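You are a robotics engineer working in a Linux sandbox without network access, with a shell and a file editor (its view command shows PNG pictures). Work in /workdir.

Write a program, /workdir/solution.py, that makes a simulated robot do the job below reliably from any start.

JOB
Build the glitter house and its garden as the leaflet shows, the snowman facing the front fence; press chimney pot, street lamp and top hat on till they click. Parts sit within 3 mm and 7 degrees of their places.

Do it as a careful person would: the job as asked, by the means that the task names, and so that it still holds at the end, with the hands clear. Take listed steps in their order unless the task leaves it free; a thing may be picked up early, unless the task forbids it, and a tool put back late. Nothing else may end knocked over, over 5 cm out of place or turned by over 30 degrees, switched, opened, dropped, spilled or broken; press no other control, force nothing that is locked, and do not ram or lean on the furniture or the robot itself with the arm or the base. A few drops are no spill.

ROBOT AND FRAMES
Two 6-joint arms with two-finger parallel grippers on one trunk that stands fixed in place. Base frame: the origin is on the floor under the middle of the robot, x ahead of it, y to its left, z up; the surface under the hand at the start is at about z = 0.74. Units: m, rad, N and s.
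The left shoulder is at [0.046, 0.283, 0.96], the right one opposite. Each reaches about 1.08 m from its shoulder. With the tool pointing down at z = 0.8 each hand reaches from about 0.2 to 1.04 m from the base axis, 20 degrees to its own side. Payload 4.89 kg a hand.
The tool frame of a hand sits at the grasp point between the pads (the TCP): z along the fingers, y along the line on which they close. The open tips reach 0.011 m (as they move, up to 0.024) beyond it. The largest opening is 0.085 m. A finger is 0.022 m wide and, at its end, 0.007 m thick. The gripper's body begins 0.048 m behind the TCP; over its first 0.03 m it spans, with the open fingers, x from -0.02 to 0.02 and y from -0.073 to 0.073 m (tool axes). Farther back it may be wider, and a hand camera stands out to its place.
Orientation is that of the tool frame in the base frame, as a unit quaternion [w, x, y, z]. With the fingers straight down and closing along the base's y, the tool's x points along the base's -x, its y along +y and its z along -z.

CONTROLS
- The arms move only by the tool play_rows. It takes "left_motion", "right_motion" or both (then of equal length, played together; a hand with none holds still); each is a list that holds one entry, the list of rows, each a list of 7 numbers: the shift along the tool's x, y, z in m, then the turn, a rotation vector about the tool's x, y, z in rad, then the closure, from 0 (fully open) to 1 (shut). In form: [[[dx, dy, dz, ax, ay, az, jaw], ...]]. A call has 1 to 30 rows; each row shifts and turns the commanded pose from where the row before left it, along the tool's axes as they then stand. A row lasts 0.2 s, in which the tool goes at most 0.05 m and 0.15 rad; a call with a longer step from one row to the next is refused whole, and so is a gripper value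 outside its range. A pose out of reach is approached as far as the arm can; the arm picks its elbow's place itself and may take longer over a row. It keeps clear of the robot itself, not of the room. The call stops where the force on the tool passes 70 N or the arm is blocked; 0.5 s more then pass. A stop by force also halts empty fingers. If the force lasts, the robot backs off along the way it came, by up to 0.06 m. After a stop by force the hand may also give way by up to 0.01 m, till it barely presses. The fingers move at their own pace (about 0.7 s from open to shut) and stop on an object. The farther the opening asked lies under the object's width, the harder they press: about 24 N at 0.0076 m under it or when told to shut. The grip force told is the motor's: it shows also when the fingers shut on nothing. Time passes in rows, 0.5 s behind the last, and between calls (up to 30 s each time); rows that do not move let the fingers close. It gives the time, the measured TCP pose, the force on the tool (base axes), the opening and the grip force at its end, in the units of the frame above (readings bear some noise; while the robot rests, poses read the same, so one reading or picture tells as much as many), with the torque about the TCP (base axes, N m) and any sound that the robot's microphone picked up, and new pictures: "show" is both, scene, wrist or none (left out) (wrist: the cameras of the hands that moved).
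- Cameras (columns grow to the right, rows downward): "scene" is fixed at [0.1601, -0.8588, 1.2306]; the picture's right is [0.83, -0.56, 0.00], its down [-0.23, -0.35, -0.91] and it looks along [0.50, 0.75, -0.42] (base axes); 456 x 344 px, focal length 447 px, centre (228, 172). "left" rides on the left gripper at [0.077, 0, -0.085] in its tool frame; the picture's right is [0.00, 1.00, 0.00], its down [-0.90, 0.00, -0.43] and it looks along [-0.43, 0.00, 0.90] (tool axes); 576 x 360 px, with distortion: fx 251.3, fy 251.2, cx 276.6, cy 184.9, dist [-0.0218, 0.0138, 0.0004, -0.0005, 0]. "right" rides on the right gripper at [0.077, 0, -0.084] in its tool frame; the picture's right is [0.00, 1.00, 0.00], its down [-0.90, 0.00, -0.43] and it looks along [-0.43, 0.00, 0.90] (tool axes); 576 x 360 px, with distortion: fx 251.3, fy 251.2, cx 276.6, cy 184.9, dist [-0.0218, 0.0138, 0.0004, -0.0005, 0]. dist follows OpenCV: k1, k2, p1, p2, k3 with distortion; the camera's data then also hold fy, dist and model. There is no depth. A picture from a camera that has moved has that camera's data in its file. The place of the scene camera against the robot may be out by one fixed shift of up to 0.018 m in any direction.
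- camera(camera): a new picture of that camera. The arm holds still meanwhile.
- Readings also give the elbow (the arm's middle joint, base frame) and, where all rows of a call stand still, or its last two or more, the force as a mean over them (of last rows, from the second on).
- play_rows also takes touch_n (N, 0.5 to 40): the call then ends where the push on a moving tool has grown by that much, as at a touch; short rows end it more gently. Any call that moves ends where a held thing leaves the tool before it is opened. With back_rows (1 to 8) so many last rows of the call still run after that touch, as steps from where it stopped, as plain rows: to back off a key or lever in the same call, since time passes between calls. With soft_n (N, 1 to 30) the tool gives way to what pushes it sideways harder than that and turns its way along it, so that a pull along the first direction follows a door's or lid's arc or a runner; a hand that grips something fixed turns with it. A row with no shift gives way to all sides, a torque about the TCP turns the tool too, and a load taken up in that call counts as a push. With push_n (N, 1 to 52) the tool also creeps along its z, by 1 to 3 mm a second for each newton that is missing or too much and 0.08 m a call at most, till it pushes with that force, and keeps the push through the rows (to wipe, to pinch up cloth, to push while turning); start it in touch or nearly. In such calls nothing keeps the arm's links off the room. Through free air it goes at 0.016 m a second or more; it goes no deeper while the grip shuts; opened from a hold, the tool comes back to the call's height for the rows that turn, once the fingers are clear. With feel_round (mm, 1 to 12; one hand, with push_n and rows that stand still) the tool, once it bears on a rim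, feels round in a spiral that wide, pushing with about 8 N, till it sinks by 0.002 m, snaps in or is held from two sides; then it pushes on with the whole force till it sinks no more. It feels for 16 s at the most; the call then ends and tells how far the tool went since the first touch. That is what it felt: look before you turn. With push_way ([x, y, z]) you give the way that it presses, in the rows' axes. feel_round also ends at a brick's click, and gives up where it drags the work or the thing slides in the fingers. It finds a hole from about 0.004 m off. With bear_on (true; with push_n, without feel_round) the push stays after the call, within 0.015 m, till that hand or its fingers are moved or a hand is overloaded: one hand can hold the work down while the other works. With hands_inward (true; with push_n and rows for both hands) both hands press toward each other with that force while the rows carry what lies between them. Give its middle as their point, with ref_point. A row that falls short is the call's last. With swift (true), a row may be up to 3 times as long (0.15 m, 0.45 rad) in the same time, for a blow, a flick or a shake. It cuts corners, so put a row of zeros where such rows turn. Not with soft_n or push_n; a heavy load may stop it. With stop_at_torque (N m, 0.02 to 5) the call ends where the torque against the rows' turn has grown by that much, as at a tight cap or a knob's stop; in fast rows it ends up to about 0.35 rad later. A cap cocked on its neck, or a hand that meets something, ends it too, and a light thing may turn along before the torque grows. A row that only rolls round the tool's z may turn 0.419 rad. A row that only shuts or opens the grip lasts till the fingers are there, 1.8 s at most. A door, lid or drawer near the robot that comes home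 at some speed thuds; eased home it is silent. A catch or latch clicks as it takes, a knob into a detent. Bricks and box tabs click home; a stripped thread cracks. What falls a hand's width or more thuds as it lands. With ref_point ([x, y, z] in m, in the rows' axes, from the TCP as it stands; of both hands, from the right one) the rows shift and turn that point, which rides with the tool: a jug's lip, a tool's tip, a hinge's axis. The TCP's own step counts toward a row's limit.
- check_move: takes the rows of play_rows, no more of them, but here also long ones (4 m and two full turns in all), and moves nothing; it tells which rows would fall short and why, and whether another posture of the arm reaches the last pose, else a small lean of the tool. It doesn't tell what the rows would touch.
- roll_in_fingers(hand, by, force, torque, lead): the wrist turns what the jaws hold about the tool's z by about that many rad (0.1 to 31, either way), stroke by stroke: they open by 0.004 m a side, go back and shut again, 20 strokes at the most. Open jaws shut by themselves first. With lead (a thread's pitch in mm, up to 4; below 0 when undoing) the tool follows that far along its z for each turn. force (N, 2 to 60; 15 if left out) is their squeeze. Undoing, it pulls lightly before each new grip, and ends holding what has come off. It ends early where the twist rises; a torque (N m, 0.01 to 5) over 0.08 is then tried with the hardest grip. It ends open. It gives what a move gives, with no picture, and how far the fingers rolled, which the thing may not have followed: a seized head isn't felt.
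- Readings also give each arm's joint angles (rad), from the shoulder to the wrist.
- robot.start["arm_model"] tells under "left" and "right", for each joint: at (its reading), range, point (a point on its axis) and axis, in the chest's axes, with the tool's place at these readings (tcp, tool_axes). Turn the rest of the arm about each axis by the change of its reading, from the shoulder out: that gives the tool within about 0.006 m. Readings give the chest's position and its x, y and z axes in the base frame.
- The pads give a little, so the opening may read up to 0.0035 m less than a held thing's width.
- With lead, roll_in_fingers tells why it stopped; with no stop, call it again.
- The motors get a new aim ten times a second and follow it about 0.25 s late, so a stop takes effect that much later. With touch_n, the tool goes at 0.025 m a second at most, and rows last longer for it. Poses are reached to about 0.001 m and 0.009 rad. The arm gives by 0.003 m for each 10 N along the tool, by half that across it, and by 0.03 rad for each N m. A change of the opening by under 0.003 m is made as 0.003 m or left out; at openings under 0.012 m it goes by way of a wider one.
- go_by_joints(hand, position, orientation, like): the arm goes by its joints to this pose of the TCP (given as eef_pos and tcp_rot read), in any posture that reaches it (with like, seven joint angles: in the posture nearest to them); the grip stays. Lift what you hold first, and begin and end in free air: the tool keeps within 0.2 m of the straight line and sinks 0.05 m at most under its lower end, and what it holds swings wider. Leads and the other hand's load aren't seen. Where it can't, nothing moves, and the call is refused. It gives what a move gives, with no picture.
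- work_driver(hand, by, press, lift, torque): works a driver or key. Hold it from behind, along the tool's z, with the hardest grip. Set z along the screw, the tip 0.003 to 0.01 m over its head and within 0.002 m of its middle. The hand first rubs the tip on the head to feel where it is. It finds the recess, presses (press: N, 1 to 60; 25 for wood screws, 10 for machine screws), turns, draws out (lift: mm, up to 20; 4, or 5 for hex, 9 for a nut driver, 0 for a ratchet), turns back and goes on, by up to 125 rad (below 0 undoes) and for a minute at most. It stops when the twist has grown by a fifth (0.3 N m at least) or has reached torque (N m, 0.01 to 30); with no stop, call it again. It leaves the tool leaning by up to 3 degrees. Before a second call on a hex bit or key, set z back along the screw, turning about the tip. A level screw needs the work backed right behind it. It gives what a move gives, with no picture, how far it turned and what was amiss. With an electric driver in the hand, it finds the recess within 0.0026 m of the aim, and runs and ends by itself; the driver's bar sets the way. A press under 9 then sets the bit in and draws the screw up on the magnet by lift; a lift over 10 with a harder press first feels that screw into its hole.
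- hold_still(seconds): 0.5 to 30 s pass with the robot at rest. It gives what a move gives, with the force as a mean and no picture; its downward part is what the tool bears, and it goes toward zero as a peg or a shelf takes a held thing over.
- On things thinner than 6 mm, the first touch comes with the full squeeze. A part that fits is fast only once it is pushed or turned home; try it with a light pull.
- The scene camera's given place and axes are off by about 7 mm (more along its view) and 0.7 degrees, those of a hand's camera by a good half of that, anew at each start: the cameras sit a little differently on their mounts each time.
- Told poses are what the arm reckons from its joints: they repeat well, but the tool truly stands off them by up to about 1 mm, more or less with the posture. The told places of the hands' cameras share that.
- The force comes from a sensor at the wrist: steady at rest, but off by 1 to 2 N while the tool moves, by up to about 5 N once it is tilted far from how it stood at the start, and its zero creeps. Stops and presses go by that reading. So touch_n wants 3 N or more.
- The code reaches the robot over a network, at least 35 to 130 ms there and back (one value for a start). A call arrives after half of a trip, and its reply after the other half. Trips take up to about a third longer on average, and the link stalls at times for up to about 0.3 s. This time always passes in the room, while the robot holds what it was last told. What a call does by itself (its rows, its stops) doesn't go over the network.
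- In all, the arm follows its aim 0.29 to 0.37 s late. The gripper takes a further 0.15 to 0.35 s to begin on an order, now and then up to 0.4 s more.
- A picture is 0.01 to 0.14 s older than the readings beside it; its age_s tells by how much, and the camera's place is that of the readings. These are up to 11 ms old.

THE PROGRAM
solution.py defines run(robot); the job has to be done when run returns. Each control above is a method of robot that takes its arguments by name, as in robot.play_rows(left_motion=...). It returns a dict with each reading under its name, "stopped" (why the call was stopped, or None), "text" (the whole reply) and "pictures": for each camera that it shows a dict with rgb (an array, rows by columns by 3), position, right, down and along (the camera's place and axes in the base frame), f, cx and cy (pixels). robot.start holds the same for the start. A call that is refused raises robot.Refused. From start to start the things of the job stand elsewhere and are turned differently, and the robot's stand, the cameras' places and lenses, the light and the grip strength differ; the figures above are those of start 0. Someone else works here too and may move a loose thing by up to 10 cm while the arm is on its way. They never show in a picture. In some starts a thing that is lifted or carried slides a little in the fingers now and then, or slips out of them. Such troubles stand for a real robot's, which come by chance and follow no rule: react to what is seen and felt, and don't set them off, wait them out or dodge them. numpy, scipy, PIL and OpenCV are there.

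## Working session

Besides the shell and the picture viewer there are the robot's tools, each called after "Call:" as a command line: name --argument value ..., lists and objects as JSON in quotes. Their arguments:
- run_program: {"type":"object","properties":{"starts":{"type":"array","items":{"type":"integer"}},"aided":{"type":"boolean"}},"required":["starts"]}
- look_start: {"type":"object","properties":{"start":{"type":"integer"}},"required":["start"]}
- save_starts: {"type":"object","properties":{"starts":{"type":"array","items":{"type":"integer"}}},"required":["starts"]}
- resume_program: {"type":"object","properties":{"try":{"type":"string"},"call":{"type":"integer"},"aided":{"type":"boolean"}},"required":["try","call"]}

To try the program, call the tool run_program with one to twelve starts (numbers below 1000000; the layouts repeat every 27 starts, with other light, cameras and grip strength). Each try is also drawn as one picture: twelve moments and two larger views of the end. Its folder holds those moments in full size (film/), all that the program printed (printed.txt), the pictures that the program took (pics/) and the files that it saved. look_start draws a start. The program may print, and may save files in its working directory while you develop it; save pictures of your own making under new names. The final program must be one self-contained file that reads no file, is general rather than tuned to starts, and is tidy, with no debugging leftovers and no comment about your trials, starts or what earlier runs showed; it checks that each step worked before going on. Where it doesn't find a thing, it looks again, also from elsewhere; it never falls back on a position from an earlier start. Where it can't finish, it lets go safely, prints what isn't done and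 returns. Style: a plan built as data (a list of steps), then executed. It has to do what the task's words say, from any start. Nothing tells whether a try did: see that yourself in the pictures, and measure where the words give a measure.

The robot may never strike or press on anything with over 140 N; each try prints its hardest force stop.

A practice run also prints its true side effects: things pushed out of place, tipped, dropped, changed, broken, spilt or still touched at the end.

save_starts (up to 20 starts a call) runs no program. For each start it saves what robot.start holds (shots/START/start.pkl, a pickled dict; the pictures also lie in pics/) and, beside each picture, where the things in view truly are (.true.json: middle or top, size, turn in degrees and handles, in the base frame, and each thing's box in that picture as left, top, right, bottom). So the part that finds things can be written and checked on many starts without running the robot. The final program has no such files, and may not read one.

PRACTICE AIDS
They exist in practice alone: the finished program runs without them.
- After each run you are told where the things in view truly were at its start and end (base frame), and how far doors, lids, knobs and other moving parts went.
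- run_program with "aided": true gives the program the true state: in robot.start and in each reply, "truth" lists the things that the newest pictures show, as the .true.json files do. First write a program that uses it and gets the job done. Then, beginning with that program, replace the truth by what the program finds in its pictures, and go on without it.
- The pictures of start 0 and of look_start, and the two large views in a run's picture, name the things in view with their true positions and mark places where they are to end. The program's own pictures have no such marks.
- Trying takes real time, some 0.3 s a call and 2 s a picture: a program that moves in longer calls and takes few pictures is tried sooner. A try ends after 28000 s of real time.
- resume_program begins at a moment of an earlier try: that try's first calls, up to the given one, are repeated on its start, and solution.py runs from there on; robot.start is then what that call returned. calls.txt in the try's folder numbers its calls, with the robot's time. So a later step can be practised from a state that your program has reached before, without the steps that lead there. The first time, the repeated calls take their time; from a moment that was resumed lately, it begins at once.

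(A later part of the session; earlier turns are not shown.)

```bash
cd /workdir; cat src/38_find.py src/40_relief.py src/50_hand.py
```

```text
# ---------------------------------------------------------------------------- finding the parts

Found = namedtuple("Found", "score frame")
NOTHING = Found(0.0, None)
FREE_FIT = np.r_[np.full(3, 6 * MM), np.full(3, 15 * DEG)]
LEVEL_FIT = np.array([4 * MM, 4 * MM, 0.05 * MM, 0.05 * DEG, 0.05 * DEG, 10 * DEG])
SLOT_FIT = np.r_[MM, MM, 0.05 * MM, np.full(3, 0.05 * DEG)]
HELD_FIT = np.array([1.5 * MM, 0.3 * MM, 3 * MM, 0.3 * DEG, 2 * DEG, 0.3 * DEG])
LEVELS = np.array([TABLE, BOARD, -9, RACK, 0]) * MM


def best_of(found):
    return max(found, key=lambda one: one.score, default=NOTHING)


def colour_spots(sights, kind, xs, ys, count):
    """Places in a stretch of the kit frame at which the pictures agree on the part's key colour."""
    key, radius = KINDS[kind].key, KINDS[kind].radius * MM
    cell = max(3 * MM, radius / 3)
    heights = np.arange(TABLE * MM + radius / 2, 0.055, 2 * cell)
    places = np.stack([flat_grid(pose(), np.arange(*xs, cell), np.arange(*ys, cell), z)
                       for z in heights])
    flat = places.reshape(-1, places.shape[2], 3)
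    votes, seen = np.zeros((2, *flat.shape[:2]))
    for sight in sights:
        view = sight.view
        blur = 0.5 * radius * view.focal[0] / np.linalg.norm(flat.mean((0, 1)) - sight.eye[:3, 3])
        pixels = view.project(flat, sight.eye)
        free = sight.free(pixels, sight.distance(flat) + 4 * MM)
        patches = coloured(view, key) * cv2.erode(sight.unclaimed, np.ones((3, 3), np.uint8))
        near, wide = (cv2.GaussianBlur(patches, (0, 0), b) for b in (blur, 3 * blur))
        free &= view.sample(sight.unclaimed, pixels) > 0.5
        votes += free * view.sample(np.sqrt(np.maximum(near - wide, 0)), pixels)
        seen += free
    votes = (votes / np.maximum(seen + 0.5, 2.5)).reshape(places.shape[:3])
    spots, least = [], max(0.08, 0.45 * votes.max())
    while len(spots) < count and votes.max() > least:
        spots.append(places[np.unravel_index(votes.argmax(), votes.shape)])
        votes[np.linalg.norm(places[..., :2] - spots[-1][:2], axis=-1) < 8 * MM + 1.5 * radius] = 0
    return spots


def resting_poses(kind, spot):
    """The ways in which the part may rest with its key colour over the spot."""
    key, _, tilts, turns = KINDS[kind]
    centre = UP * np.mean([p.corners[:, 2].mean() for p in SHAPES[kind] if p.colour == key])
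    on_plate = FLOORS[-1].distance(np.array([[spot[0], spot[1], -MM]]))[0] < 0
    for tilt in tilts:
        ways = 18 if tilt % 180 else 18 // turns if turns else 1
        for yaw in np.arange(ways) * 20 * DEG:
            axes = yawed(yaw) @ pitched(tilt * DEG)
            frame = pose(spot - axes @ centre, axes)
            yield raised(frame, (0 if on_plate else BOARD * MM) - lowest(kind, frame))


def judged(sights, kind, frame, found_share):
    score, share = likeness(sights, kind, frame)
    return Found(float(score[0] * min(1, share[0] / 0.4) * (0.4 + 0.6 * found_share)), frame)


def settled(sights, kind, frame):
    """Fits the part freely and then, where that explains the pictures as well, as resting level."""
    wide = (12, 9) if kind == "roof" else ()
    frame, share = refine(sights, kind, frame, FREE_FIT, reaches=(*wide, 6, 4, 3, 2, 2))
    free = judged(sights, kind, frame, share)
    tilt = min(np.array(KINDS[kind].tilts) * DEG, key=lambda t: abs(t - tilt_of(frame)))
    lean = unit(np.cross(UP, frame[:3, 2])) * (tilt - tilt_of(frame))
    axes = turn(lean) @ frame[:3, :3]
    level = pose(middle_of(kind, frame) - axes @ MIDDLES[kind], axes)
    drop = min(LEVELS - lowest(kind, level), key=abs)
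    if abs(drop) > 3 * MM or np.linalg.norm(lean) * MIDDLES[kind][2] > 2.5 * MM:
        return free
    level, level_share = refine(sights, kind, raised(level, drop), LEVEL_FIT, reaches=(3, 2, 2))
    return judged(sights, kind, level, level_share) if level_share > share - 0.08 else free


def faced(sights, snowman):
    """The snowman spun about its own axis till its nose lies where the pictures show it."""
    spun = [snowman @ pose(axes=yawed(angle * DEG)) for angle in range(0, 360, 8)]
    nose = best_of(Found(likeness(sights, "snowman", frame, only="clay")[0][0], frame)
                   for frame in spun)
    return settled(sights, "snowman", nose.frame)


def recognise(sights, kind, spots):
    """The part's best explanations of the pictures near the spots, best first."""
    reach = (7 + 0.6 * KINDS[kind].radius) * MM
    steps = np.linspace(-reach, reach, 15)
    shifts = np.array([(x, y, z * MM) for x in steps for y in steps for z in (-9, 0, 9)])
    rough = {}
    for number, spot in enumerate(spots):
        for frame in resting_poses(kind, spot):
            score, share = likeness(sights, kind, frame, shifts)
            score *= np.minimum(1, share / 0.4)
            group = number, round(tilt_of(frame), 1), round(heading(frame) / 2)
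            if score.max() > rough.get(group, NOTHING).score:
                rough[group] = Found(score.max(), shifted(frame, shifts[score.argmax()]))
    best = sorted(rough.values(), key=lambda found: -found.score)[:5]
    fitted = [settled(sights, kind, one.frame) for one in best if one.score > 0.6 * best[0].score]
    return sorted(fitted, key=lambda found: -found.score)


def in_slot(sights, kind, slot):
    """How well the pictures show the flat part standing in the slot, and where exactly."""
    return judged(sights, kind, *refine(sights, kind, slot, SLOT_FIT, reaches=(3, 2, 2)))


def overlaps(kind, frame, parts):
    inner = middle_of(kind, frame) + 0.6 * (carry(frame, part_skin(kind)) - middle_of(kind, frame))
    inside = [piece.distance(carry(inverse(part.frame), inner)) < 2 * MM
              for part in parts for piece in part.pieces]
    return np.mean(np.any(inside or [[False]], 0)) > 0.3


def seen_in_hand(sight, kind, frame):
    """Where a held part is now, given where it was; it may have slid down between the pads."""
    closing = sight.view.tool[:3, 1]
    axes = np.stack([unit(np.cross(closing, UP)), closing, unit(UP - closing * closing[2])], 1)
    fits = [judged([sight], kind, *refine([sight], kind, raised(frame, -slide * MM), HELD_FIT, axes,
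                                          reaches=(4, 3, 2, 2))) for slide in (0, 4, 8, 12)]
    best = best_of(fits)
    return best if best.score > 1.1 * fits[0].score else fits[0]


# ---------------------------------------------------------------------------- room to move

MAP_CORNER, MAP_SIZE = np.array([-400, -800]), np.array([800, 1500])
MOST_ROOM = 12


def map_cells(points):
    return np.clip(np.rint(points[..., :2] / MM).astype(int) - MAP_CORNER, 0, MAP_SIZE - 1)


def painted(heights, bodies):
    """A map of heights, one cell to the millimetre, with the bodies added."""
    heights = heights.copy()
    for body, piece in ((body, piece) for body in bodies for piece in body.pieces):
        corners = carry(body.frame, piece.corners)
        (x0, y0), (x1, y1) = map_cells(corners.min(0)), map_cells(corners.max(0)) + 1
        spots = (np.mgrid[x0:x1, y0:y1].reshape(2, -1).T + MAP_CORNER) * MM
        sky = corners.mean(0) + 1000 * UP
        depth = first_hits([piece], body.frame, sky, np.c_[spots, np.zeros(len(spots))] - sky)[1]
        window = heights[x0:x1, y0:y1]
        window[:] = np.maximum(window, (sky[2] * (1 - depth)).reshape(window.shape))
    return heights


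@functools.lru_cache(None)
def bare_heights():
    return painted(np.full(MAP_SIZE, -0.5, np.float32), FIXTURES)


class Relief:
    """The bench as seen from above, and the same grown by one millimetre after another."""

    def __init__(self, parts):
        self.heights = painted(bare_heights(), parts)
        self.layers = np.empty((MOST_ROOM, *MAP_SIZE), np.float32)
        grown = self.heights + np.float32(MM)
        for i in range(MOST_ROOM):
            kernel = cv2.getStructuringElement(cv2.MORPH_CROSS if i % 2 else cv2.MORPH_RECT, (3, 3))
            grown = self.layers[i] = cv2.dilate(grown, kernel) + np.float32(0.25 * MM)

    def depth(self, points, layer=None):
        """How far the points lie under the relief."""
        x, y = np.moveaxis(map_cells(points), -1, 0)
        return (self.heights if layer is None else self.layers[layer])[x, y] - points[..., 2]

    def room(self, points):
        """How many whole millimetres each set of points stays clear, on any vertical way."""
        room = np.full(points.shape[:-1], MOST_ROOM)
        near = self.depth(points, -1) > 0
        x, y = map_cells(points[near]).T
        room[near] = np.sum(self.layers[:, x, y] < points[near][:, 2], 0)
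        return room.min(-1)

    def lift(self, tools, skin):
        """By how much the tool poses have to rise for the skin to pass over everything."""
        return max(0.0, self.depth(carry_all(tools, skin), -1).max() + 10 * MM)

    def free_spots(self, count):
        """Places on the board, at the side of the loose parts, that are far from anything."""
        bare = abs(self.heights - BOARD * MM) < MM
        bare[:, map_cells(np.zeros(3))[1]:] = False
        edge, tall = (cv2.distanceTransform(mask.astype(np.uint8), cv2.DIST_L2, 5)
                      for mask in (bare, self.heights < 3 * MM))
        openness = np.minimum(edge, 30) + np.minimum(tall, 80) * (edge > 18)
        for _ in range(count):
            x, y = np.unravel_index(openness.argmax(), openness.shape)
            if edge[x, y] > 18:
                yield np.array([*(MAP_CORNER + (x, y)), BOARD]) * MM
            cv2.circle(openness, (int(y), int(x)), 45, 0, -1)


# ---------------------------------------------------------------------------- the arms

LENS = np.array([0.077, 0, -0.085])
LENS_ALONG = unit([-0.43, 0, 0.903])
LENS_DOWN = unit([-0.903, 0, -0.43])


def tool_axes(yaw, tilt=0.0):
    """The tool turned about the vertical, its fingers tilted away from its camera's side."""
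    return yawed(yaw) @ pitched(-tilt) @ DOWN


def viewing(target, yaw, tilt, distance, height=-0.25):
    """The tool pose from which the camera sees the target at this height in its picture."""
    axes = tool_axes(yaw, tilt)
    return pose(target - axes @ (LENS + unit(LENS_ALONG + height * LENS_DOWN) * distance), axes)


class Arm:
    """The kinematics of one arm."""

    def __init__(self, start, side, base):
        model = start["arm_model"][side]
        chest = base @ pose(start["chest position"], np.array(start["chest axes"]).T)
        self.used = [i for i, axis in enumerate(model["axis"]) if any(axis)]
        self.home = np.array(model["at"])[self.used]
        self.limits = np.array(model["range"])[self.used]
        self.points = carry(chest, np.array(model["point"])[self.used])
        self.axes = unit(np.array(model["axis"])[self.used] @ chest[:3, :3].T)
        self.tool = chest @ pose(model["tcp"], np.array(model["tool_axes"]).T)

    def forward(self, joints):
        """The tool's pose, and each joint's place and axis."""
        moved, points, axes = np.eye(4), [], []
        for point, axis, angle in zip(self.points, self.axes, joints - self.home):
            points.append(carry(moved, point))
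            axes.append(moved[:3, :3] @ axis)
            spin = turn(axis * angle)
            moved = moved @ pose(point - spin @ point, spin)
        return moved @ self.tool, np.array(points), np.array(axes)

    def bearing(self, place):
        """The direction of the arm's plane when the tool is at this place."""
        reach = place[:2] - self.points[0, :2]
        offset = (self.tool[:3, 3] - self.points[0]) @ self.axes[1]
        sideways = np.clip(offset / np.linalg.norm(reach), -1, 1)
        return math.atan2(reach[1], reach[0]) - math.asin(sideways)

    def angles(self, tool):
        """The tool's lean (two numbers) and its roll, counted as the wrist can reach it."""
        lean = swing(-UP, tool[:3, 2])
        roll = heading(turn(-lean) @ tool[:3, :3] @ DOWN)
        bearing = self.bearing(tool[:3, 3] - tool[:3, 2] * 0.24)
        return np.array([lean[0], lean[1], bearing + wrapped(roll - bearing)])

    def between(self, a, b, step, turn_step=0.12):
        """Poses after a up to b, along a straight line and without wrapping the wrist."""
        first, change = self.angles(a), self.angles(b) - self.angles(a)
        way = b[:3, 3] - a[:3, 3]
        count = max(1, math.ceil(np.linalg.norm(way) / step),
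                    math.ceil((np.linalg.norm(change[:2]) + abs(change[2])) / turn_step))
        poses = []
        for share in np.arange(1, count + 1) / count:
            lean_x, lean_y, roll = first + change * share
            poses.append(pose(a[:3, 3] + way * share, turn([lean_x, lean_y, 0]) @ tool_axes(roll)))
        return poses

    def solve(self, tool):
        """Whether the arm reaches the tool pose with ease."""
        joints = self.home.copy()
        stages = self.between(self.tool, tool, 0.2, 0.6)
        for goal in stages + [tool] * 4:
            now, points, axes = self.forward(joints)
            miss = np.r_[goal[:3, 3] - now[:3, 3], turn_vector(goal[:3, :3] @ now[:3, :3].T)]
            rates = np.c_[np.cross(axes, now[:3, 3] - points), axes].T
            change = np.linalg.solve(rates.T @ rates + 1e-4 * np.eye(6), rates.T @ miss)
            joints += change / max(1.0, abs(change).max())
        inside = np.all((joints > self.limits[:, 0] + 0.12) & (joints < self.limits[:, 1] - 0.12))
        return bool(inside and abs(miss).max() < 2 * MM and abs(math.sin(joints[4])) > 0.35)


class Hand:
    """Moves one hand and keeps its latest readings."""

    def __init__(self, robot, side):
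        self.robot, self.side, self.camera = robot, side, Camera()
        self.sign = 1 if side == "left" else -1
        self.base = pose()
        self.arm = Arm(robot.start, side, self.base)
        self.jaw, self.holding, self.clicked = 0.0, None, False
        self.reach = {}
        self.read(robot.start)
        self.aim = self.now

    def work_in(self, frame):
        """From now on all poses are given in this frame."""
        self.base, self.aim, self.now = (inverse(frame) @ p for p in (self.base, self.aim, self.now))
        self.arm, self.reach = Arm(self.robot.start, self.side, self.base), {}

    def parking(self):
        return self.base @ pose([0.38, 0.55 * self.sign, 1.1], DOWN)

    def read(self, reply):
        w, x, y, z = reply[self.side + "_tcp_rot"]
        axes = Rotation.from_quat([x, y, z, w]).as_matrix()
        self.now = self.base @ pose(reply[self.side + "_eef_pos"], axes)
        self.gap = reply[self.side + "_finger_gap"]
        self.force = np.array(reply[self.side + "_ft_force"])
        self.clicked |= any(sound in str(reply.get("heard")) for sound in ("snap", "click"))

    def view(self):
        picture = self.robot.camera(camera=self.side)["pictures"][self.side]
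        return View(picture, self.camera, self.base, self.now, self.gap)

    def motion(self, poses):
        """The rows that take the commanded pose through the poses."""
        steps = [inverse(a) @ b for a, b in zip([self.aim, *poses], poses)]
        rows = [[float(v) for v in (*s[:3, 3], *turn_vector(s[:3, :3]), self.jaw)] for s in steps]
        return {self.side + "_motion": [rows]}

    def strain(self, tool):
        """A small cost for a wrist that is rolled far round."""
        return 0.04 * (1 + unit(tool[:2, 1]) @ [0, -1])

    def reaches(self, tool):
        key = (*np.rint(tool[:3, 3] / 0.04), *np.rint(tool[:3, :3] * 30).ravel())
        if key not in self.reach:
            self.reach[key] = self.arm.solve(tool)
        return self.reach[key]

    def play(self, poses, **options):
        """Takes the commanded pose through the poses, a row each. Returns why it stopped."""
        for first in range(0, len(poses), 30):
            batch = poses[first:first + 30]
            reply = self.robot.play_rows(**self.motion(batch), **options)
            self.read(reply)
            self.track_aim(batch, reply["stopped"], options)
            if self.holding and (reply["stopped"] or self.gap < self.holding - 4 * MM):
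                self.check_hold()
            if reply["stopped"]:
                return reply["stopped"]
        return None

    def check_hold(self):
        self.read(self.robot.play_rows(**self.motion([self.aim] * 2)))
        if self.gap < max(self.holding - 6 * MM, 2 * MM):
            self.holding = None
            raise Trouble(f"the part left the {self.side} hand")

    def track_aim(self, batch, stopped, options):
        """Keeps the idea of the commanded pose in step with where the tool turns out to be."""
        way = -UP if "push_n" in options else unit(batch[-1][:3, 3] - self.aim[:3, 3])
        self.aim = batch[-1]
        if stopped or "push_n" in options:
            self.aim = shifted(self.aim, way * ((self.now - self.aim)[:3, 3] @ way))
        miss = (self.now - self.aim)[:3, 3]
        twist = turn_vector(self.now[:3, :3] @ self.aim[:3, :3].T)
        reset = "soft_n" in options or "measured" in (stopped or "")
        if reset or np.linalg.norm(miss) > 2.5 * MM or np.linalg.norm(twist) > 1.5 * DEG:
            self.aim = self.now
        elif way.any() and not options:
            self.aim = pose(self.aim[:3, 3] + 0.25 * miss, turn(0.15 * twist) @ self.aim[:3, :3])

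    def move(self, goal, step=0.04):
        """Goes to the goal in a straight line through free air."""
        for _ in range(3):
            stopped = self.play(self.arm.between(self.aim, goal, step))
            if stopped:
                raise Trouble(f"the {self.side} hand was stopped: {stopped}")
            if abs(self.now - goal)[:3, 3].max() < 2 * MM and abs(self.now - goal).max() < 0.03:
                return
        raise Trouble(f"the {self.side} hand cannot reach its goal")

    def feel_to(self, goal, step=2 * MM, **options):
        """Goes toward the goal till it touches something. Returns whether it did."""
        return bool(self.play(self.arm.between(self.aim, goal, step), touch_n=4, **options))

    def lift_off(self):
        """Lifts the held part clear, giving way where it sticks in a slot."""
        top = self.now[2, 3] + 12 * MM
        for give in ({}, {"soft_n": 1.5}, {"soft_n": 1.5}):
            if give:
                self.play([self.aim] * 6, **give)
            if not self.feel_to(raised(self.aim, top - self.aim[2, 3]), **give):
                return
        raise Trouble("it is stuck")

    def push(self, force, **options):
        """Presses straight down for a moment."""
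        way = [float(v) for v in -UP @ self.aim[:3, :3]]
        self.play([self.aim] * 5, push_n=force, push_way=way, **options)

    def open_to(self, gap):
        self.holding = None
        self.jaw = float(np.clip(1 - gap / FULL_GAP, 0, 1))
        self.play([self.aim])

    def travel(self, goal, relief, load=np.zeros((0, 3)), opening=None):
        """Goes to the goal: straight up as far as needed, across, and straight down."""
        gaps = {whole_mm(self.gap), whole_mm(self.gap if opening is None else opening)}
        skin = np.vstack([load, *map(hand_skin, gaps)])
        ends = [raised(p, relief.lift([p], skin)) for p in (self.aim, goal)]
        extra = relief.lift(self.arm.between(*ends, 0.012), skin)
        first, last = (raised(p, extra) for p in ends)
        if first[2, 3] > self.aim[2, 3] + 2 * MM:
            self.move(first, step=0.012)
        if opening is not None:
            self.open_to(opening)
        if last[2, 3] > goal[2, 3] + 2 * MM:
            self.move(last)
            self.move(goal, step=0.012)
        else:
            self.move(goal)
```

```bash
cd /workdir; cat src/60_plan.py src/65_steps.py; cat dev/trace.py dev/lib.py dev/ed.py dev/build.sh
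```

```text
# ---------------------------------------------------------------------------- planning the moves

Berth = namedtuple("Berth", "cost tool opening")
Move = namedtuple("Move", "cost width held take leave")
NO_BERTH = Berth(math.inf, None, None)
NO_MOVE = Move(math.inf, None, None, None, None)


@functools.lru_cache(None)
def grips(kind):
    """The ways to hold a part: their costs, widths (mm) and tool poses in the part's frame."""
    found = []
    for width, ways, half, bottom, top in HOLDS[kind]:
        patch = lattice((-half, bottom), (half, top), 1).reshape(-1, 2)
        step, most = (2, 130) if half < 5 else (5, 50)
        for pitch in range(-most, most + 1, 10):
            axes = tool_axes(0, pitch * DEG)
            across, along = (patch @ axes[::2, ::2]).T
            sideways = 1.5 * step * np.arange(-12, 13) + across.mean()
            for x, tip in itertools.product(sideways, np.arange(along.max() + 6, along.min(), -step)):
                touched = (abs(across - x) < PAD_HALF / MM - 2) & (along < tip - 1) & (along > tip - 30)
                if touched.sum() < 4:
                    continue
                spread = math.sqrt(12 * (across[touched].var() + along[touched].var()))
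                cost = ((6 / spread) ** 2 + ((across[touched].mean() - x) / 20) ** 2
                        + (patch[touched, 0].mean() / 35) ** 2 + (tip - along[touched].max() > 8) * 0.1)
                tool = pose(axes @ [x * MM, 0, tip * MM - tip_reach(width * MM)], axes)
                found += [(cost, width, pose(axes=yawed(way * DEG)) @ tool) for way in ways]
    return [np.array(column) for column in zip(*found)]


@functools.lru_cache(None)
def grips_cleanly(kind, index):
    """Whether the hand touches the part only where this grip means it to."""
    _, widths, tools = grips(kind)
    skin = carry(tools[index], hand_skin(int(widths[index]) + 4))
    return clearance(skin, [Body(SHAPES[kind], pose())], 2 * MM) > 1.2 * MM


def stance_costs(tools):
    """Prefers an upright hand whose jaws close level."""
    lean = np.arccos(np.clip(-tools[..., 2, 2], -1, 1)) / DEG
    cost = 0.4 * (lean / 60) ** 2 + 3 * tools[..., 2, 1] ** 2
    return np.where((lean < 68) & (abs(tools[..., 2, 1]) < 0.4), cost, math.inf)


def best_berth(hand, relief, tools, width, margins):
    """Of some tool poses, the one that leaves most room for jaws opened by one of the margins."""
    costs = stance_costs(tools)
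    tools, costs, options = tools[np.isfinite(costs)], costs[np.isfinite(costs)], []
    for opening in {min(width + 2 * margin, whole_mm(FULL_GAP)) for margin in margins}:
        skin = hand_skin(opening) + UP * (tip_reach(width * MM) - tip_reach(opening * MM))
        rooms = relief.room(carry_all(tools, skin))
        options += [Berth(cost + 4 / room ** 2 + 0.002 * (opening - width) + hand.strain(tool),
                          tool, opening * MM) for tool, cost, room in zip(tools, costs, rooms) if room]
    options.sort(key=lambda berth: berth.cost)
    return next((berth for berth in options if hand.reaches(berth.tool)), NO_BERTH)


class Stand:
    """A part at one place, with the room that each grip has there."""

    def __init__(self, hand, kind, frame, others, margins):
        self.hand, self.kind, self.margins = hand, kind, margins
        self.relief = Relief([*others, Body(SHAPES[kind], frame)])
        self.tools = equivalents(kind, frame)[None] @ grips(kind)[2][:, None]
        self.least_costs = stance_costs(self.tools).min(1) + 0.1
        self.berths = {}

    def berth(self, index):
        if index not in self.berths:
            self.berths[index] = best_berth(self.hand, self.relief, self.tools[index],
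                                            int(grips(self.kind)[1][index]), self.margins)
        return self.berths[index]


def best_move(source, target, limit, whim=0.0):
    """The cheapest grip under the limit that suits both stands; whim stirs the choice a little."""
    costs, widths, tools = grips(source.kind)
    costs = costs + whim * np.random.default_rng().random(len(costs))
    bounds = costs + source.least_costs + target.least_costs
    best = NO_MOVE._replace(cost=limit)
    for index in np.argsort(bounds):
        if bounds[index] >= best.cost:
            break
        if grips_cleanly(source.kind, index):
            cost = costs[index] + source.berth(index).cost
            if cost + target.least_costs[index] < best.cost > cost + target.berth(index).cost:
                best = Move(cost + target.berth(index).cost, widths[index] * MM, inverse(tools[index]),
                            source.berth(index), target.berth(index))
    return best if best.take else NO_MOVE


def viewpoints(hand, kind, frame, others):
    """Two tool poses that show much of the part from well apart."""
    relief, rest = Relief([*others, Body(SHAPES[kind], frame)]), Relief(others)
    middle, points = middle_of(kind, frame), carry(frame, part_skin(kind))
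    nearest = 0.125 + 1.6 * np.linalg.norm(points - middle, axis=1).max()
    options = []
    for yaw, tilt in itertools.product(range(-140, 141, 20), (5, 25, 38)):
        for distance in nearest + np.arange(0, 0.2, 0.025):
            tool = viewing(middle, yaw * DEG, tilt * DEG, distance)
            if not relief.lift([tool], hand_skin(whole_mm(hand.gap))):
                way = unit(carry(tool, LENS) - middle)
                lines = points[:, None] + np.outer(np.arange(0.012, 0.14, 0.004), way)
                seen = points[np.all(rest.depth(lines) < 0, 1) & (points[:, 2] > BOARD * MM)]
                area = len(np.unique(np.rint(np.cross(seen, way) / (6 * MM)), axis=0))
                options.append((area / distance * (1 - hand.strain(tool)), way, tool))
                break
    options = [option for option in options if hand.arm.solve(option[2])]
    pairs = itertools.combinations(options, 2)
    best = max(pairs, key=lambda p: p[0][0] * p[1][0] * angle_between(p[0][1], p[1][1]) ** 2,
               default=())
    if not best:
        raise Trouble(f"the {hand.side} hand cannot get a view of the {kind}")
    return sorted((tool for _, _, tool in best), key=lambda tool: abs(tool - hand.aim).sum())


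# ---------------------------------------------------------------------------- the leaflet's steps

# How a part goes into its place: how deep (mm), the spots at which to try for the way in, whether
# to feel round for it, whether it clicks, and how far (mm) it may then be seen from its place.
Fit = namedtuple("Fit", "depth probes feels clicks slack")
ROUND_ABOUT = sorted(((1.7 * (i + j / 2), 1.47 * j) for i in range(-3, 4) for j in range(-3, 4)),
                     key=lambda p: (round(math.hypot(*p), 1), math.atan2(*p)))
SLOT = Fit(9, [(0, 0), (1.5, 1.5), (-1.5, -1.5)], True, False, 4.5)
PEG = Fit(8, ROUND_ABOUT[:19], False, True, 4.5)
RIDGE = Fit(8, [(x, 0) for x in (0, 1.3, -1.3, 2.6, -2.6, 3.9, -3.9)], False, False, 3)
REST = Fit(4, [], False, False, 0)

# The part's foot goes to place (mm) and yaw (degrees) on the plate, or on another part. It comes
# down aside of that (mm) where it has to get past something.
Step = namedtuple("Step", "name kind side fit place yaw on aside", defaults=(0, None, (0, 0)))
PLAN = [
    Step("tea light", "tea light", "right", SLOT, (40, 30, -9)),
    Step("right wall", "side wall", "left", SLOT, (40, -4.5, -9), yaw=90),
    Step("left wall", "side wall", "left", SLOT, (40, 64.5, -9), yaw=90),
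    Step("door gable", "door gable", "left", SLOT, (10, 30, -9), aside=(-4, 0)),
    Step("back gable", "back gable", "left", SLOT, (70, 30, -9), aside=(4, 0)),
    Step("roof", "roof", "right", RIDGE, (40, 30, 40.8)),
    Step("chimney pot", "chimney pot", "right", PEG, (0, 0, 70), on="roof"),
    Step("tall tree", "tall tree", "right", SLOT, (64, -50, -9)),
    Step("back tree", "small tree", "right", SLOT, (64, -110, -9)),
    Step("left tree", "small tree", "right", SLOT, (-4, 96, -9), aside=(-3, 5)),
    Step("street lamp", "street lamp", "right", PEG, (*LAMP_PEG, 0)),
    Step("snowman", "snowman", "right", SLOT, (-4, -76, -9)),
    Step("top hat", "top hat", "right", PEG, (0, 0, 51), on="snowman"),
    Step("gate", "gate", "left", SLOT, (-64, 30, -9)),
    Step("right fence", "fence", "left", SLOT, (-64, -83, -9)),
    Step("middle fence", "fence", "left", SLOT, (-64, -24, -9)),
    Step("left fence", "fence", "left", SLOT, (-64, 84, -9)),
    Step("side fence", "fence", "left", SLOT, (-28, -127, -9), yaw=90),
]
KIND_OF = {step.name: step.kind for step in PLAN}


import pickle, json, builtins, time, traceback
np.set_printoptions(suppress=True, linewidth=200, precision=1)
_out=open('log.txt','w'); _S=dict(n=0,calls=0,truth=[],t=0,b=None,t0=time.time())
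def say(*a): builtins.print('[%d %.0f %.0f]'%(_S['calls'],_S['t'],time.time()-_S['t0']),*a,file=_out,flush=True)
def print(*a): say('PRINT',*a); builtins.print(*a)
NAMES={'side wall':'side wall','back gable':'back gable','door gable':'door gable','garden gate':'gate','picket fence':'fence','small glitter tree':'small tree','tall glitter tree':'tall tree','battery tea light':'tea light','glitter roof':'roof','snowman':'snowman','chimney pot':'chimney pot','street lamp':'street lamp','top hat':'top hat'}
def _things(rep):
    tr=rep.get('truth'); return (tr['things'] if isinstance(tr,dict) else tr) or []
class Spy:
    def __init__(s,robot): s.r=robot; s.start=robot.start; s.Refused=robot.Refused
    def __getattr__(s,k):
        def call(**a):
            rep=getattr(s.r,k)(**a); _S['calls']+=1; _S['t']=rep.get('time',_S['t']); _S['rep']=rep
            if k=='camera': _S['truth']=_things(rep)
            if rep.get('heard'): say('  heard',rep['heard'])
            st=rep.get('stopped')
            if st and 'as much as was asked' not in st: say('  stopped',st[:150])
            return rep
        return call
def vs(kind,frame):
    h=_S['b'].hand; f=inverse(h.base)@frame; c=middle_of(kind,f); ts=[t for t in _S['truth'] if NAMES.get(t['name'])==kind]
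    if not ts: return '-'
    t=min(ts,key=lambda t:np.linalg.norm(c-t['centre'])); n=max(KINDS[kind].turns,1)
    return 'err %s tilt %.1f/%.1f'%((c-t['centre'])*1000,tilt_of(f)/DEG,t['tilt'])+(' yaw %.1f'%(wrapped((heading(f)-(t['yaw']+90)*DEG)*n)/n/DEG) if KINDS[kind].turns else '')
def short(f): return '%s t%.0f y%.0f'%(f[:3,3]*1000,tilt_of(f)/DEG,heading(f)/DEG)
def wrap(owner,name,after=None,before=None):
    old=getattr(owner,name) if not isinstance(owner,dict) else owner[name]
    def new(*a,**k):
        if before: before(*a,**k)
        r=old(*a,**k)
        if after: after(r,*a,**k)
        return r
    if isinstance(owner,dict): owner[name]=new
    else: setattr(owner,name,new)
def keep(v,h):
    b=_S['b']; _S['n']+=1; v.no=_S['n']
    pickle.dump(dict(rgb=(v.rgb*255).round().astype(np.uint8),position=v.told[:3,3],right=v.told[:3,0],down=v.told[:3,1],along=v.told[:3,2],f=v.focal[0],fy=v.focal[1],cx=v.centre[0],cy=v.centre[1],dist=v.dist,error=v.camera.error,white=v.camera.white,tool=v.tool,gap=v.gap,other=dict(base=h.base,side=h.side,where=dict(b.where),truth=_S['truth'],done=set(b.done),call=_S['calls'])),open('v%03d.pkl'%v.no,'wb'))
wrap(Hand,'view',keep)
wrap(Builder,'__init__',lambda r,b,rob:_S.update(b=b))
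wrap(globals(),'calibrate',lambda r,*a:say('cal share %.2f'%r[1],short(r[0]),a[0][0].camera.error[:3]*1000))
wrap(Bench,'search',lambda r,b,views,step,*a:say('search v%d'%views[0].no,step.name,'%.2f'%r,short(b.where[step.name]) if step.name in b.where else None))
wrap(Bench,'contradicts',lambda r,b,views,name:r and say('CONTRADICTS v%d'%views[0].no,name))
_sc={}
wrap(globals(),'judged',lambda r,*a:_sc.__setitem__(r.frame.tobytes(),r.score))
wrap(Bench,'look_closely',lambda r,b,step,*a:say('close v%d'%(_S['n']-1),step.name,*(['NONE'] if r is None else ['%.2f'%_sc.get(r.tobytes(),-1),short(r),vs(step.kind,r)])))
wrap(globals(),'seen_in_hand',lambda r,s,kind,f:say('inhand v%d'%s.view.no,kind,'%.2f'%r.score,'moved',(middle_of(kind,r.frame)-middle_of(kind,f))*1000,'| prior',vs(kind,f),'| fit',vs(kind,r.frame)) or pickle.dump((kind,f),open('h%03d.pkl'%s.view.no,'wb')))
wrap(Builder,'pick',lambda r,b,step,m,rel:say('picked gap %.1f'%(b.hand.gap*1000)),lambda b,step,m,rel:say('move %.1f take %.1f lean %.0f open %.0f leave %.1f lean %.0f open %.0f'%(m.cost,m.take.cost,angle_between(m.take.tool[:3,2],-UP)/DEG,m.take.opening*1000,m.leave.cost,angle_between(m.leave.tool[:3,2],-UP)/DEG,m.leave.opening*1000),'to',short(m.leave.tool@m.held)))
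wrap(Builder,'enter',lambda r,b,*a:_S.update(seat=None),lambda b,seat,fit:_S.update(seat=seat,seat2=seat))
wrap(Hand,'feel_to',lambda r,h,goal,*a,**k:say('  touch' if r else '  free',(h.now-(goal if _S.get('seat') is None else _S['seat']))[:3,3]*1000,h.force))
wrap(Hand,'push',lambda r,h,f,**k:say('  push',f,*k,(h.now-_S['seat2'])[:3,3]*1000,h.force))
wrap(Hand,'open_to',lambda r,h,g:g and abs(h.gap-g)>0.002 and say('  gap %.1f for %.1f'%(h.gap*1000,g*1000)))
wrap(Builder,'carry_out',None,lambda b,step:(say('== STEP',step.name),pickle.dump(dict(where=b.where,done=b.done,clicked=b.clicked,side=b.hand.side,hands={s:(h.base,h.camera.error,h.camera.white,h.aim,h.jaw) for s,h in b.hands.items()},call=_S['calls']),open('state_%s.pkl'%step.name.replace(' ','_'),'wb'))))
_run=run
def run(robot):
    try: _run(Spy(robot))
    except Exception: say(traceback.format_exc()); raise
    say('END')
import glob, sys, os, pickle, json, time
sys.path.insert(0,'/workdir/dev')
from mont import mont
for _f in sorted(glob.glob('/workdir/src/[0-9]*.py')): exec(compile(open(_f).read(),_f,'exec'))
np.set_printoptions(suppress=True, linewidth=200, precision=3)
def load_pic(f):
    j=json.load(open(f[:-4]+'.json')); j['rgb']=cv2.imread(f)[...,::-1]; return j
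def truth(s):
    T={}
    for c in ('scene','right','left'):
        for t in json.load(open(f'/workdir/shots/{s}/pics/000_{c}.true.json'))['things']: T[(t['name'],tuple(t['centre']))]=t
    return list(T.values())
def true_kit(s):
    g=[t for t in truth(s) if t['name']=='garden gate'][0]['centre']; return pose([g[0]+0.065,g[1]-0.202,0.762])
def kept(f,base=np.eye(4)):
    d=pickle.load(open(f,'rb')); c=Camera(); c.error=d['error']; c.white=d.get('white'); v=View(d,c,base,base@d['tool'],d['gap']); v.other=d.get('other'); return v
def bgr(v): return np.ascontiguousarray((v.rgb[...,::-1]*255).round().astype(np.uint8))
def rect(v,o,ex,ey,w,h,res):
    a,b=np.meshgrid((np.arange(int(w/res))+.5)*res-w/2,(np.arange(int(h/res))+.5)*res-h/2)
    return v.sample(bgr(v),v.project(np.array(o)+a[...,None]*np.array(ex)+b[...,None]*np.array(ey)),True)
from vis import grid
def lastrun(): return sorted(glob.glob('/workdir/runs/*/'))[-1]
def draw(im,v,pieces,frame,S=1,col=(0,255,0),off=(0,0)):
    for p in pieces:
        P=carry(frame,p.corners)
        h=ConvexHull(p.corners); 
        es=set()
        for k,(s,nb) in enumerate(zip(h.simplices,h.neighbors)):
            for j in range(3):
                n1,n2=h.equations[k],h.equations[nb[j]]
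                e=carry(inverse(frame),v.eye[:3,3]); f1=n1[:3]@e+n1[3]>0; f2=n2[:3]@e+n2[3]>0
                if f1!=f2 or (f1 and n1[:3]@n2[:3]<0.5 and p.colour is None): es.add(tuple(sorted(np.delete(s,j))))
        for a,b in es:
            L=P[a]+np.linspace(0,1,20)[:,None]*(P[b]-P[a]); L=L[carry(inverse(v.eye),L)[:,2]>0.03]
            q=carry(inverse(v.eye),L); L=L[np.hypot(q[:,0],q[:,1])<1.6*q[:,2]]
            if len(L)>1: cv2.polylines(im,[np.round(((v.project(L)-off+.5)*S-.5)*8).astype(np.int32)],False,col,1,cv2.LINE_AA,3)
    return im
def crop(v,centre,half,S,bodies=(),gamma=1):
    u=np.round(v.project(centre)).astype(int); off=u-half
    im=np.pad(bgr(v),((400,400),(400,400),(0,0)))[np.clip(off[1]+400,0,1000):,np.clip(off[0]+400,0,1200):][:2*half,:2*half]
    im=cv2.resize((255*(im/255.)**gamma).astype(np.uint8),None,fx=S,fy=S,interpolation=cv2.INTER_CUBIC)
    for b in bodies: draw(im,v,b[0],b[1],S,b[2] if len(b)>2 else (255,255,0),off)
    return im
NAMES={'side wall':'side wall','back gable':'back gable','door gable':'door gable','garden gate':'gate','picket fence':'fence','small glitter tree':'small tree','tall glitter tree':'tall tree','battery tea light':'tea light','glitter roof':'roof','snowman':'snowman','chimney pot':'chimney pot','street lamp':'street lamp','top hat':'top hat'}
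DATA=sorted(glob.glob('/workdir/runs/01[23]_start*/'),key=lambda r:int(r[:-1].split('start')[1]))
def sno(r): return int(r.rstrip('/').split('start')[1])
def data(r):
    d=json.load(open(r+'truth.json')); return np.array(d['kr']),np.array(d['kl']),d['things']
def views_of(r,names,side='right'):
    kr,kl,T=data(r); k=kr if side=='right' else kl
    W=plate_white([kept(r+f'cal_{side}{i}.pkl') for i in range(4)],k); vs=[kept(r+n+'.pkl',inverse(k)) for n in names]
    for v in vs: v.camera.white=W
    return vs
def vs_truth(kind,frame,T):
    c=carry(frame,MIDDLES[kind]); ts=[t for t in T if NAMES.get(t['name'])==kind]
    if not ts: return None
    t=min(ts,key=lambda t:np.linalg.norm(c-t['centre'])); 
    return (c-t['centre'])*1000,tilt_of(frame)/DEG,t['tilt'],wrapped((heading(frame)-(t['yaw']+90)*DEG)*max(KINDS[kind].turns,1))/max(KINDS[kind].turns,1)/DEG if KINDS[kind].turns else 0
def rv(run,n):
    r=run if run.startswith('/') else glob.glob(f'/workdir/runs/{run}/')[0]
    return kept(r+'v%03d.pkl'%n)
def bodies_of(v,without=None): return FIXTURES+[Body(SHAPES[KIND_OF[n]],f) for n,f in v.other['where'].items() if n!=without]
def sub(f,a,b,n=1):
    f=f if f.startswith('/') else [x for x in __import__('glob').glob('/workdir/src/'+f+'*')][0]
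    s=open(f).read(); assert a in s,(f,a); open(f,'w').write(s.replace(a,b) if n==0 else s.replace(a,b,n))
def between(f,a,b,new):
    f=f if f.startswith('/') else [x for x in __import__('glob').glob('/workdir/src/'+f+'*')][0]
    s=open(f).read(); i=s.index(a); j=s.index(b,i) if b else len(s); open(f,'w').write(s[:i]+new+s[j:])
#!/bin/bash
cd /workdir; cat src/[0-9]*.py "$@" > solution.py; python3 -m py_compile solution.py
```

```bash
cd /workdir; cat src/70_build.py
```

```text
# ---------------------------------------------------------------------------- keeping track

# Views as (sideways shift, yaw, tilt), for the right hand; the left takes their mirror images.
CALIBRATION = ((0, -65, -10), (0, 0, -15), (0, 0, 22), (0, 85, 5))
SURVEY = ((0.04, -140, 15), (0.08, -12, 15), (-0.08, 12, 15), (-0.04, 140, 15))
ZONES = (-0.28, 0.0, 0.28)
SURE, LIKELY, DOUBTFUL = 0.45, 0.3, 0.15


class Bench:
    """Knows where the parts are, by looking with whichever hand is at work."""

    def __init__(self, robot):
        self.hands = {side: Hand(robot, side) for side in ("right", "left")}
        self.hand = self.hands["right"]
        self.where, self.done = {}, set()

    def parts(self, without=None):
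        return [Body(SHAPES[KIND_OF[name]], frame) for name, frame in self.where.items()
                if name != without]

    def sights(self, views, without=None):
        bodies = FIXTURES + self.parts(without)
        return [Sight(view, bodies) for view in views]

    def use(self, side):
        if side != self.hand.side:
            self.hand.travel(self.hand.parking(), Relief(self.parts()))
            self.hand = self.hands[side]

    def look(self, tools):
        """A picture from each of the tool poses, or from above it where there is no room."""
        hand, relief, views = self.hand, Relief(self.parts()), []
        for tool in tools:
            tool = raised(tool, relief.lift([tool], hand_skin(whole_mm(hand.gap))))
            if hand.reaches(tool):
                hand.travel(tool, relief)
                views.append(hand.view())
        return views

    def look_over(self, y, views, distance, spin=0):
        mirror = -self.hand.sign
        return self.look([viewing(np.array([-0.01, y + mirror * shift, 0]), mirror * (yaw + spin) * DEG,
                                  tilt * DEG, distance) for shift, yaw, tilt in views])

    def find_plate(self):
        """Parks both hands, finds the plate and has each hand take its bearings from it."""
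        for hand in self.hands.values():
            hand.move(raised(hand.aim, max(0, hand.parking()[2, 3] - hand.aim[2, 3])))
            hand.move(hand.parking())
        for x, y in ((0.58, 0), (0.5, -0.2), (0.5, 0.2), (0.66, 0)):
            around = pose([x, y, TABLE_HEIGHT - TABLE * MM])
            self.hand.move(viewing(around[:3, 3], 0, 5 * DEG, 0.42))
            score, kit = match_plate(self.hand.view(), around, 0.36, np.arange(-30, 31, 3) * DEG)
            if score > 0.5:
                break
        else:
            raise Trouble("the base plate is nowhere to be seen")
        for hand in self.hands.values():
            hand.work_in(kit)
        for side in self.hands:
            self.use(side)
            self.take_bearings()
            self.take_stock(ZONES[0 if side == "right" else 2])

    def take_bearings(self):
        for spin in (0, 20, -20):
            views = self.look_over(0, CALIBRATION, 0.23, spin)
            kit = max((match_plate(view, pose(), 0.2, np.arange(-6, 7, 2) * DEG) for view in views),
                      key=lambda match: match[0])[1]
            kit, share = calibrate(views, kit)
            if share > 0.8:
                self.hand.camera.white = plate_white(views, kit)
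                return self.hand.work_in(kit)
            self.hand.camera.error = np.zeros(6)
        raise Trouble(f"the {self.hand.side} camera cannot make out the plate's slots")

    def goal(self, step):
        place = pose(np.array(step.place) * MM, yawed(step.yaw * DEG))
        return pose(carry(self.where[step.on], place[:3, 3])) if step.on else place

    def slots(self, step):
        """The slots in which a flat part may be standing."""
        return RACK_SLOTS + [self.goal(step)] if step.kind in PANELS else []

    def loose_steps(self):
        """This hand's remaining steps, those with the most telling parts first."""
        steps = [step for step in PLAN if step.side == self.hand.side and step.name not in self.done]
        return sorted(steps, key=lambda step: list(KINDS).index(step.kind))

    def contradicts(self, views, name):
        """Whether the pictures show the part's place without the part."""
        steps = np.linspace(-3, 3, 5) * MM
        shifts = np.array([(x, y, 0) for x in steps for y in steps])
        score, share = likeness(self.sights(views, name), KIND_OF[name], self.where[name], shifts)
        return share.mean() > 0.5 and score.max() < 0.22

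    def take_stock(self, near):
        """Checks that the loose parts are still where they were, and searches for any others."""
        known = [step.name for step in self.loose_steps() if step.name in self.where]
        if known:
            middle = np.mean([self.where[name][1, 3] for name in known])
            views = self.look_over(middle, [(0, 0, 10)], 0.36)
            for name in known:
                if self.contradicts(views, name):
                    near = self.where.pop(name)[1, 3]
        zones = sorted(ZONES, key=lambda y: abs(y - near))
        refuted = []
        for y, spin in ((zones[0], 0), (zones[0], 30), (zones[1], 0), (zones[2], 0)):
            lost = [step for step in self.loose_steps() if step.name not in self.where]
            if lost:
                views = self.look_over(y, SURVEY, 0.33 - spin / 1000, spin)
                scores = [self.search(views, step, y, refuted) for step in lost]
                for step in (step for step, score in zip(lost, scores) if DOUBTFUL < score < SURE):
                    guess = middle_of(step.kind, self.where[step.name])
                    if self.look_closely(step) is None:
                        refuted.append(guess)

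    def search(self, views, step, y, refuted):
        """Notes the likeliest place of the part in the pictures, and returns how likely it is."""
        sights, kind = self.sights(views), step.kind

        def likeliest(found):
            return best_of(one for one in found if not overlaps(kind, one.frame, self.parts()) and all(
                np.linalg.norm(middle_of(kind, one.frame) - place) > 15 * MM for place in refuted))

        best = likeliest(in_slot(sights, kind, slot) for slot in self.slots(step))
        if best.score < SURE:
            spots = colour_spots(sights, kind, (-0.155, 0.16), (y - 0.28, y + 0.26), 4)
            best = likeliest([best, *recognise(sights, kind, spots)])
        if best.score > DOUBTFUL:
            self.where[step.name] = best.frame
        return best.score

    def look_closely(self, step, expected=False):
        """The part's pose from two close views, or None if it is not about where it was.

        Unless it is expected in just that pose, all other ways of lying there are tried as well.
        """
        kind = step.kind
        for _ in range(3):
            guess = self.where[step.name]
            views = self.look(viewpoints(self.hand, kind, guess, self.parts(step.name)))
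            sights = self.sights(views, step.name)
            found = settled(sights, kind, guess)
            if found.score < LIKELY or not (expected or kind in PANELS):
                x, y, _ = middle_of(kind, guess)
                spots = colour_spots(sights, kind, (x - 0.05, x + 0.05), (y - 0.05, y + 0.05), 1)
                found = best_of([found, *recognise(sights, kind, spots)])
            near = [slot for slot in self.slots(step) if abs(slot - guess)[:3, 3].max() < 10 * MM]
            slotted = best_of(in_slot(sights, kind, slot) for slot in near)
            if slotted.score > 0.75 * found.score:
                found = slotted
            if kind == "snowman":
                found = faced(sights, found.frame)
            if found.score < LIKELY:
                break
            self.where[step.name] = found.frame
            if np.linalg.norm(middle_of(kind, found.frame) - middle_of(kind, guess)) < 15 * MM:
                return found.frame
        del self.where[step.name]
        return None


# ---------------------------------------------------------------------------- building

TRIES = 12
PICK_MARGINS, PLACE_MARGINS = (4, 6, 9), (3, 5, 8)


class Builder(Bench):
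    """Carries out the steps."""

    def __init__(self, robot):
        super().__init__(robot)
        self.clicked = set()

    def seated(self, step, frame):
        goal, turns = self.goal(step), KINDS[step.kind].turns
        miss = np.linalg.norm(middle_of(step.kind, frame) - middle_of(step.kind, goal))
        twist = wrapped(turns * (heading(frame) - heading(goal))) / max(turns, 1)
        lean, most_twist = (20, 180) if step.fit.clicks else (10, 10 if step.kind in PANELS else 4)
        return miss < step.fit.slack * MM and tilt_of(frame) < lean * DEG and abs(twist) < most_twist * DEG

    def carry_out(self, step):
        """Works at the step till the part is seen in its place."""
        self.use(step.side)
        just_put, stopovers, troubles = False, 0, 0
        for _ in range(TRIES):
            try:
                if not just_put:
                    self.take_stock(self.hand.now[1, 3])
                if step.name not in self.where or self.look_closely(step, just_put) is None:
                    raise Trouble("it is not where it was last seen")
                if not self.seated(step, self.where[step.name]):
                    just_put = self.bring(step, stopovers, 0.15 * troubles)
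                    stopovers += not just_put
                elif step.fit.clicks and step.name not in self.clicked:
                    self.press_home(step)
                else:
                    return self.done.add(step.name)
            except Trouble as trouble:
                print(f"{step.name}: {trouble}")
                just_put, troubles = False, troubles + 1
        raise Trouble(f"the {step.name} would not go into its place")

    def stopovers(self, step, frame):
        """Poses to put the part down in, from which it may be easier to take to its place."""
        if step.kind in PANELS:
            return
        for spot in Relief(self.parts(step.name)).free_spots(4):
            if tilt_of(frame) < 135 * DEG:
                yield pose(spot)
                continue
            for yaw in range(0, 360, 60):
                lying = pose(spot, yawed(yaw * DEG) @ pitched(KINDS[step.kind].tilts[1] * DEG))
                yield raised(lying, spot[2] - lowest(step.kind, lying))

    def bring(self, step, stopovers, whim):
        """Takes the part to its place, or else to a stopover. Returns whether it was the former."""
        hand, kind, frame, others = self.hand, step.kind, self.where[step.name], self.parts(step.name)
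        source = Stand(hand, kind, frame, others, PICK_MARGINS)
        move = best_move(source, Stand(hand, kind, self.goal(step), others, PLACE_MARGINS), 12, whim)
        direct = True
        if move.cost > 3 and stopovers < 3 and (tilt_of(frame) > 20 * DEG or not stopovers):
            for goal in self.stopovers(step, frame):
                limit = min(move.cost - (1 if direct else 0.2), 12)
                other = best_move(source, Stand(hand, kind, goal, others, PLACE_MARGINS), limit, whim)
                if other.take:
                    move, direct = other, False
        if not move.take:
            raise Trouble("there is no room to take it")
        held = self.pick(step, move, source.relief)
        origin, goal = move.take.tool @ move.held, move.leave.tool @ move.held
        del self.where[step.name]
        try:
            self.put(step, held, goal, move.leave.opening, *((step.fit, step.aside) if direct else ()))
        except Trouble:
            if hand.holding:
                self.put(step, held, origin, move.take.opening, SLOT if kind in PANELS else REST)
            raise
        return direct

    def pick(self, step, move, relief):
        """Grips the part. Returns its pose in the tool frame."""
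        hand, take = self.hand, move.take.tool
        top = carry(self.where[step.name], CORNERS[step.kind])[:, 2].max()
        rise = top + 15 * MM - carry(take, hand_skin(whole_mm(move.take.opening)))[:, 2].min()
        hand.travel(raised(take, rise), relief, opening=move.take.opening)
        if self.contradicts([hand.view()], step.name):
            raise Trouble("it has been moved")
        if hand.feel_to(take, 5 * MM) and hand.now[2, 3] > take[2, 3] + 3 * MM:
            raise Trouble("the fingers met something on their way down")
        hand.open_to(0)
        if abs(hand.gap - move.width) > 3 * MM:
            width = whole_mm(hand.gap)
            hand.open_to(move.take.opening)
            raise Trouble(f"the fingers closed to {width} mm")
        hand.holding, miss = hand.gap, inverse(hand.now) @ take
        try:
            hand.lift_off()
        except Trouble:
            hand.open_to(move.take.opening)
            raise
        return pose(miss[:3, 3] * [1, 0, 1], turn(turn_vector(miss[:3, :3]) * [0, 1, 0])) @ move.held

    def put(self, step, held, goal, opening, fit=REST, aside=(0, 0)):
        """Carries the held part to the goal, fits it there and lets go."""
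        hand, aside = self.hand, np.array([*aside, 0]) * MM
        over = raised(shifted(goal, aside), (fit.depth + 18) * MM)
        hand.travel(over @ inverse(held), Relief(self.parts()), carry(held, part_skin(step.kind)))
        seen = seen_in_hand(self.sights([hand.view()])[0], step.kind, hand.now @ held)
        if seen.score > LIKELY:
            held = inverse(hand.now) @ seen.frame
        seat = goal @ inverse(held)
        hand.move(raised(shifted(seat, aside), (fit.depth + 5) * MM), step=5 * MM)
        hand.clicked = False
        self.enter(seat, fit)
        for force in (8, 13, 18) if fit.clicks else ():
            if not hand.clicked:
                hand.push(force)
        if fit.clicks and hand.clicked:
            self.clicked.add(step.name)
        self.where[step.name] = goal
        hand.open_to(opening)

    def enter(self, seat, fit):
        """Lowers the held part till it is in its slot or over its peg."""
        hand = self.hand

        def height():
            return (hand.now[2, 3] - seat[2, 3]) / MM

        for probe in np.array([(x, y, 0) for x, y in fit.probes or [(0, 0)]]) * MM:
            hand.move(raised(shifted(seat, probe), (fit.depth + 4) * MM), step=3 * MM)
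            hand.feel_to(raised(shifted(seat, probe), -5 * MM))
            rim = height()
            if fit.feels and rim > 1.5:
                hand.push(8)
            if fit.feels and height() > 4.5 and height() > rim - 4:
                hand.push(10, feel_round=3)
            if not fit.probes or height() <= max(4.5, rim - 4):
                return
            hand.move(raised(hand.aim, (fit.depth + 4 - height()) * MM), step=3 * MM)
        raise Trouble("it found no way in")

    def press_home(self, step):
        """Presses on the part's top with the shut fingers till it clicks."""
        hand, relief = self.hand, Relief(self.parts(step.name))
        top = carry(self.where[step.name], 2 * MIDDLES[step.kind])
        tools = np.array([pose(top, tool_axes(yaw * DEG)) @ pose([0, 3 * MM, -tip_reach(0)])
                          for yaw in range(0, 360, 30)])
        berth = best_berth(hand, relief, tools, 0, (0,))
        if berth.tool is None:
            raise Trouble("there is no room to press it")
        hand.travel(raised(berth.tool, 15 * MM), Relief(self.parts()), opening=0)
        hand.clicked = False
        hand.feel_to(raised(berth.tool, -6 * MM))
        for force in (15, 25, 35, 45, 52):
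            if not hand.clicked:
                hand.push(force)
        if not hand.clicked and hand.now[2, 3] > berth.tool[2, 3] + 3 * MM:
            raise Trouble("it does not go home")
        self.clicked.add(step.name)

    def finish(self):
        """Lets go and takes the hand out of the way."""
        self.use("left" if self.hand.side == "right" else "right")


def run(robot):
    builder = Builder(robot)
    try:
        builder.find_plate()
        for step in PLAN:
            builder.carry_out(step)
    except (Trouble, robot.Refused) as trouble:
        print(f"Stopped: {trouble}")
    builder.finish()
    missing = [step.name for step in PLAN if step.name not in builder.done]
    print("Not done: " + ", ".join(missing) if missing else "The house and its garden are built.")
```

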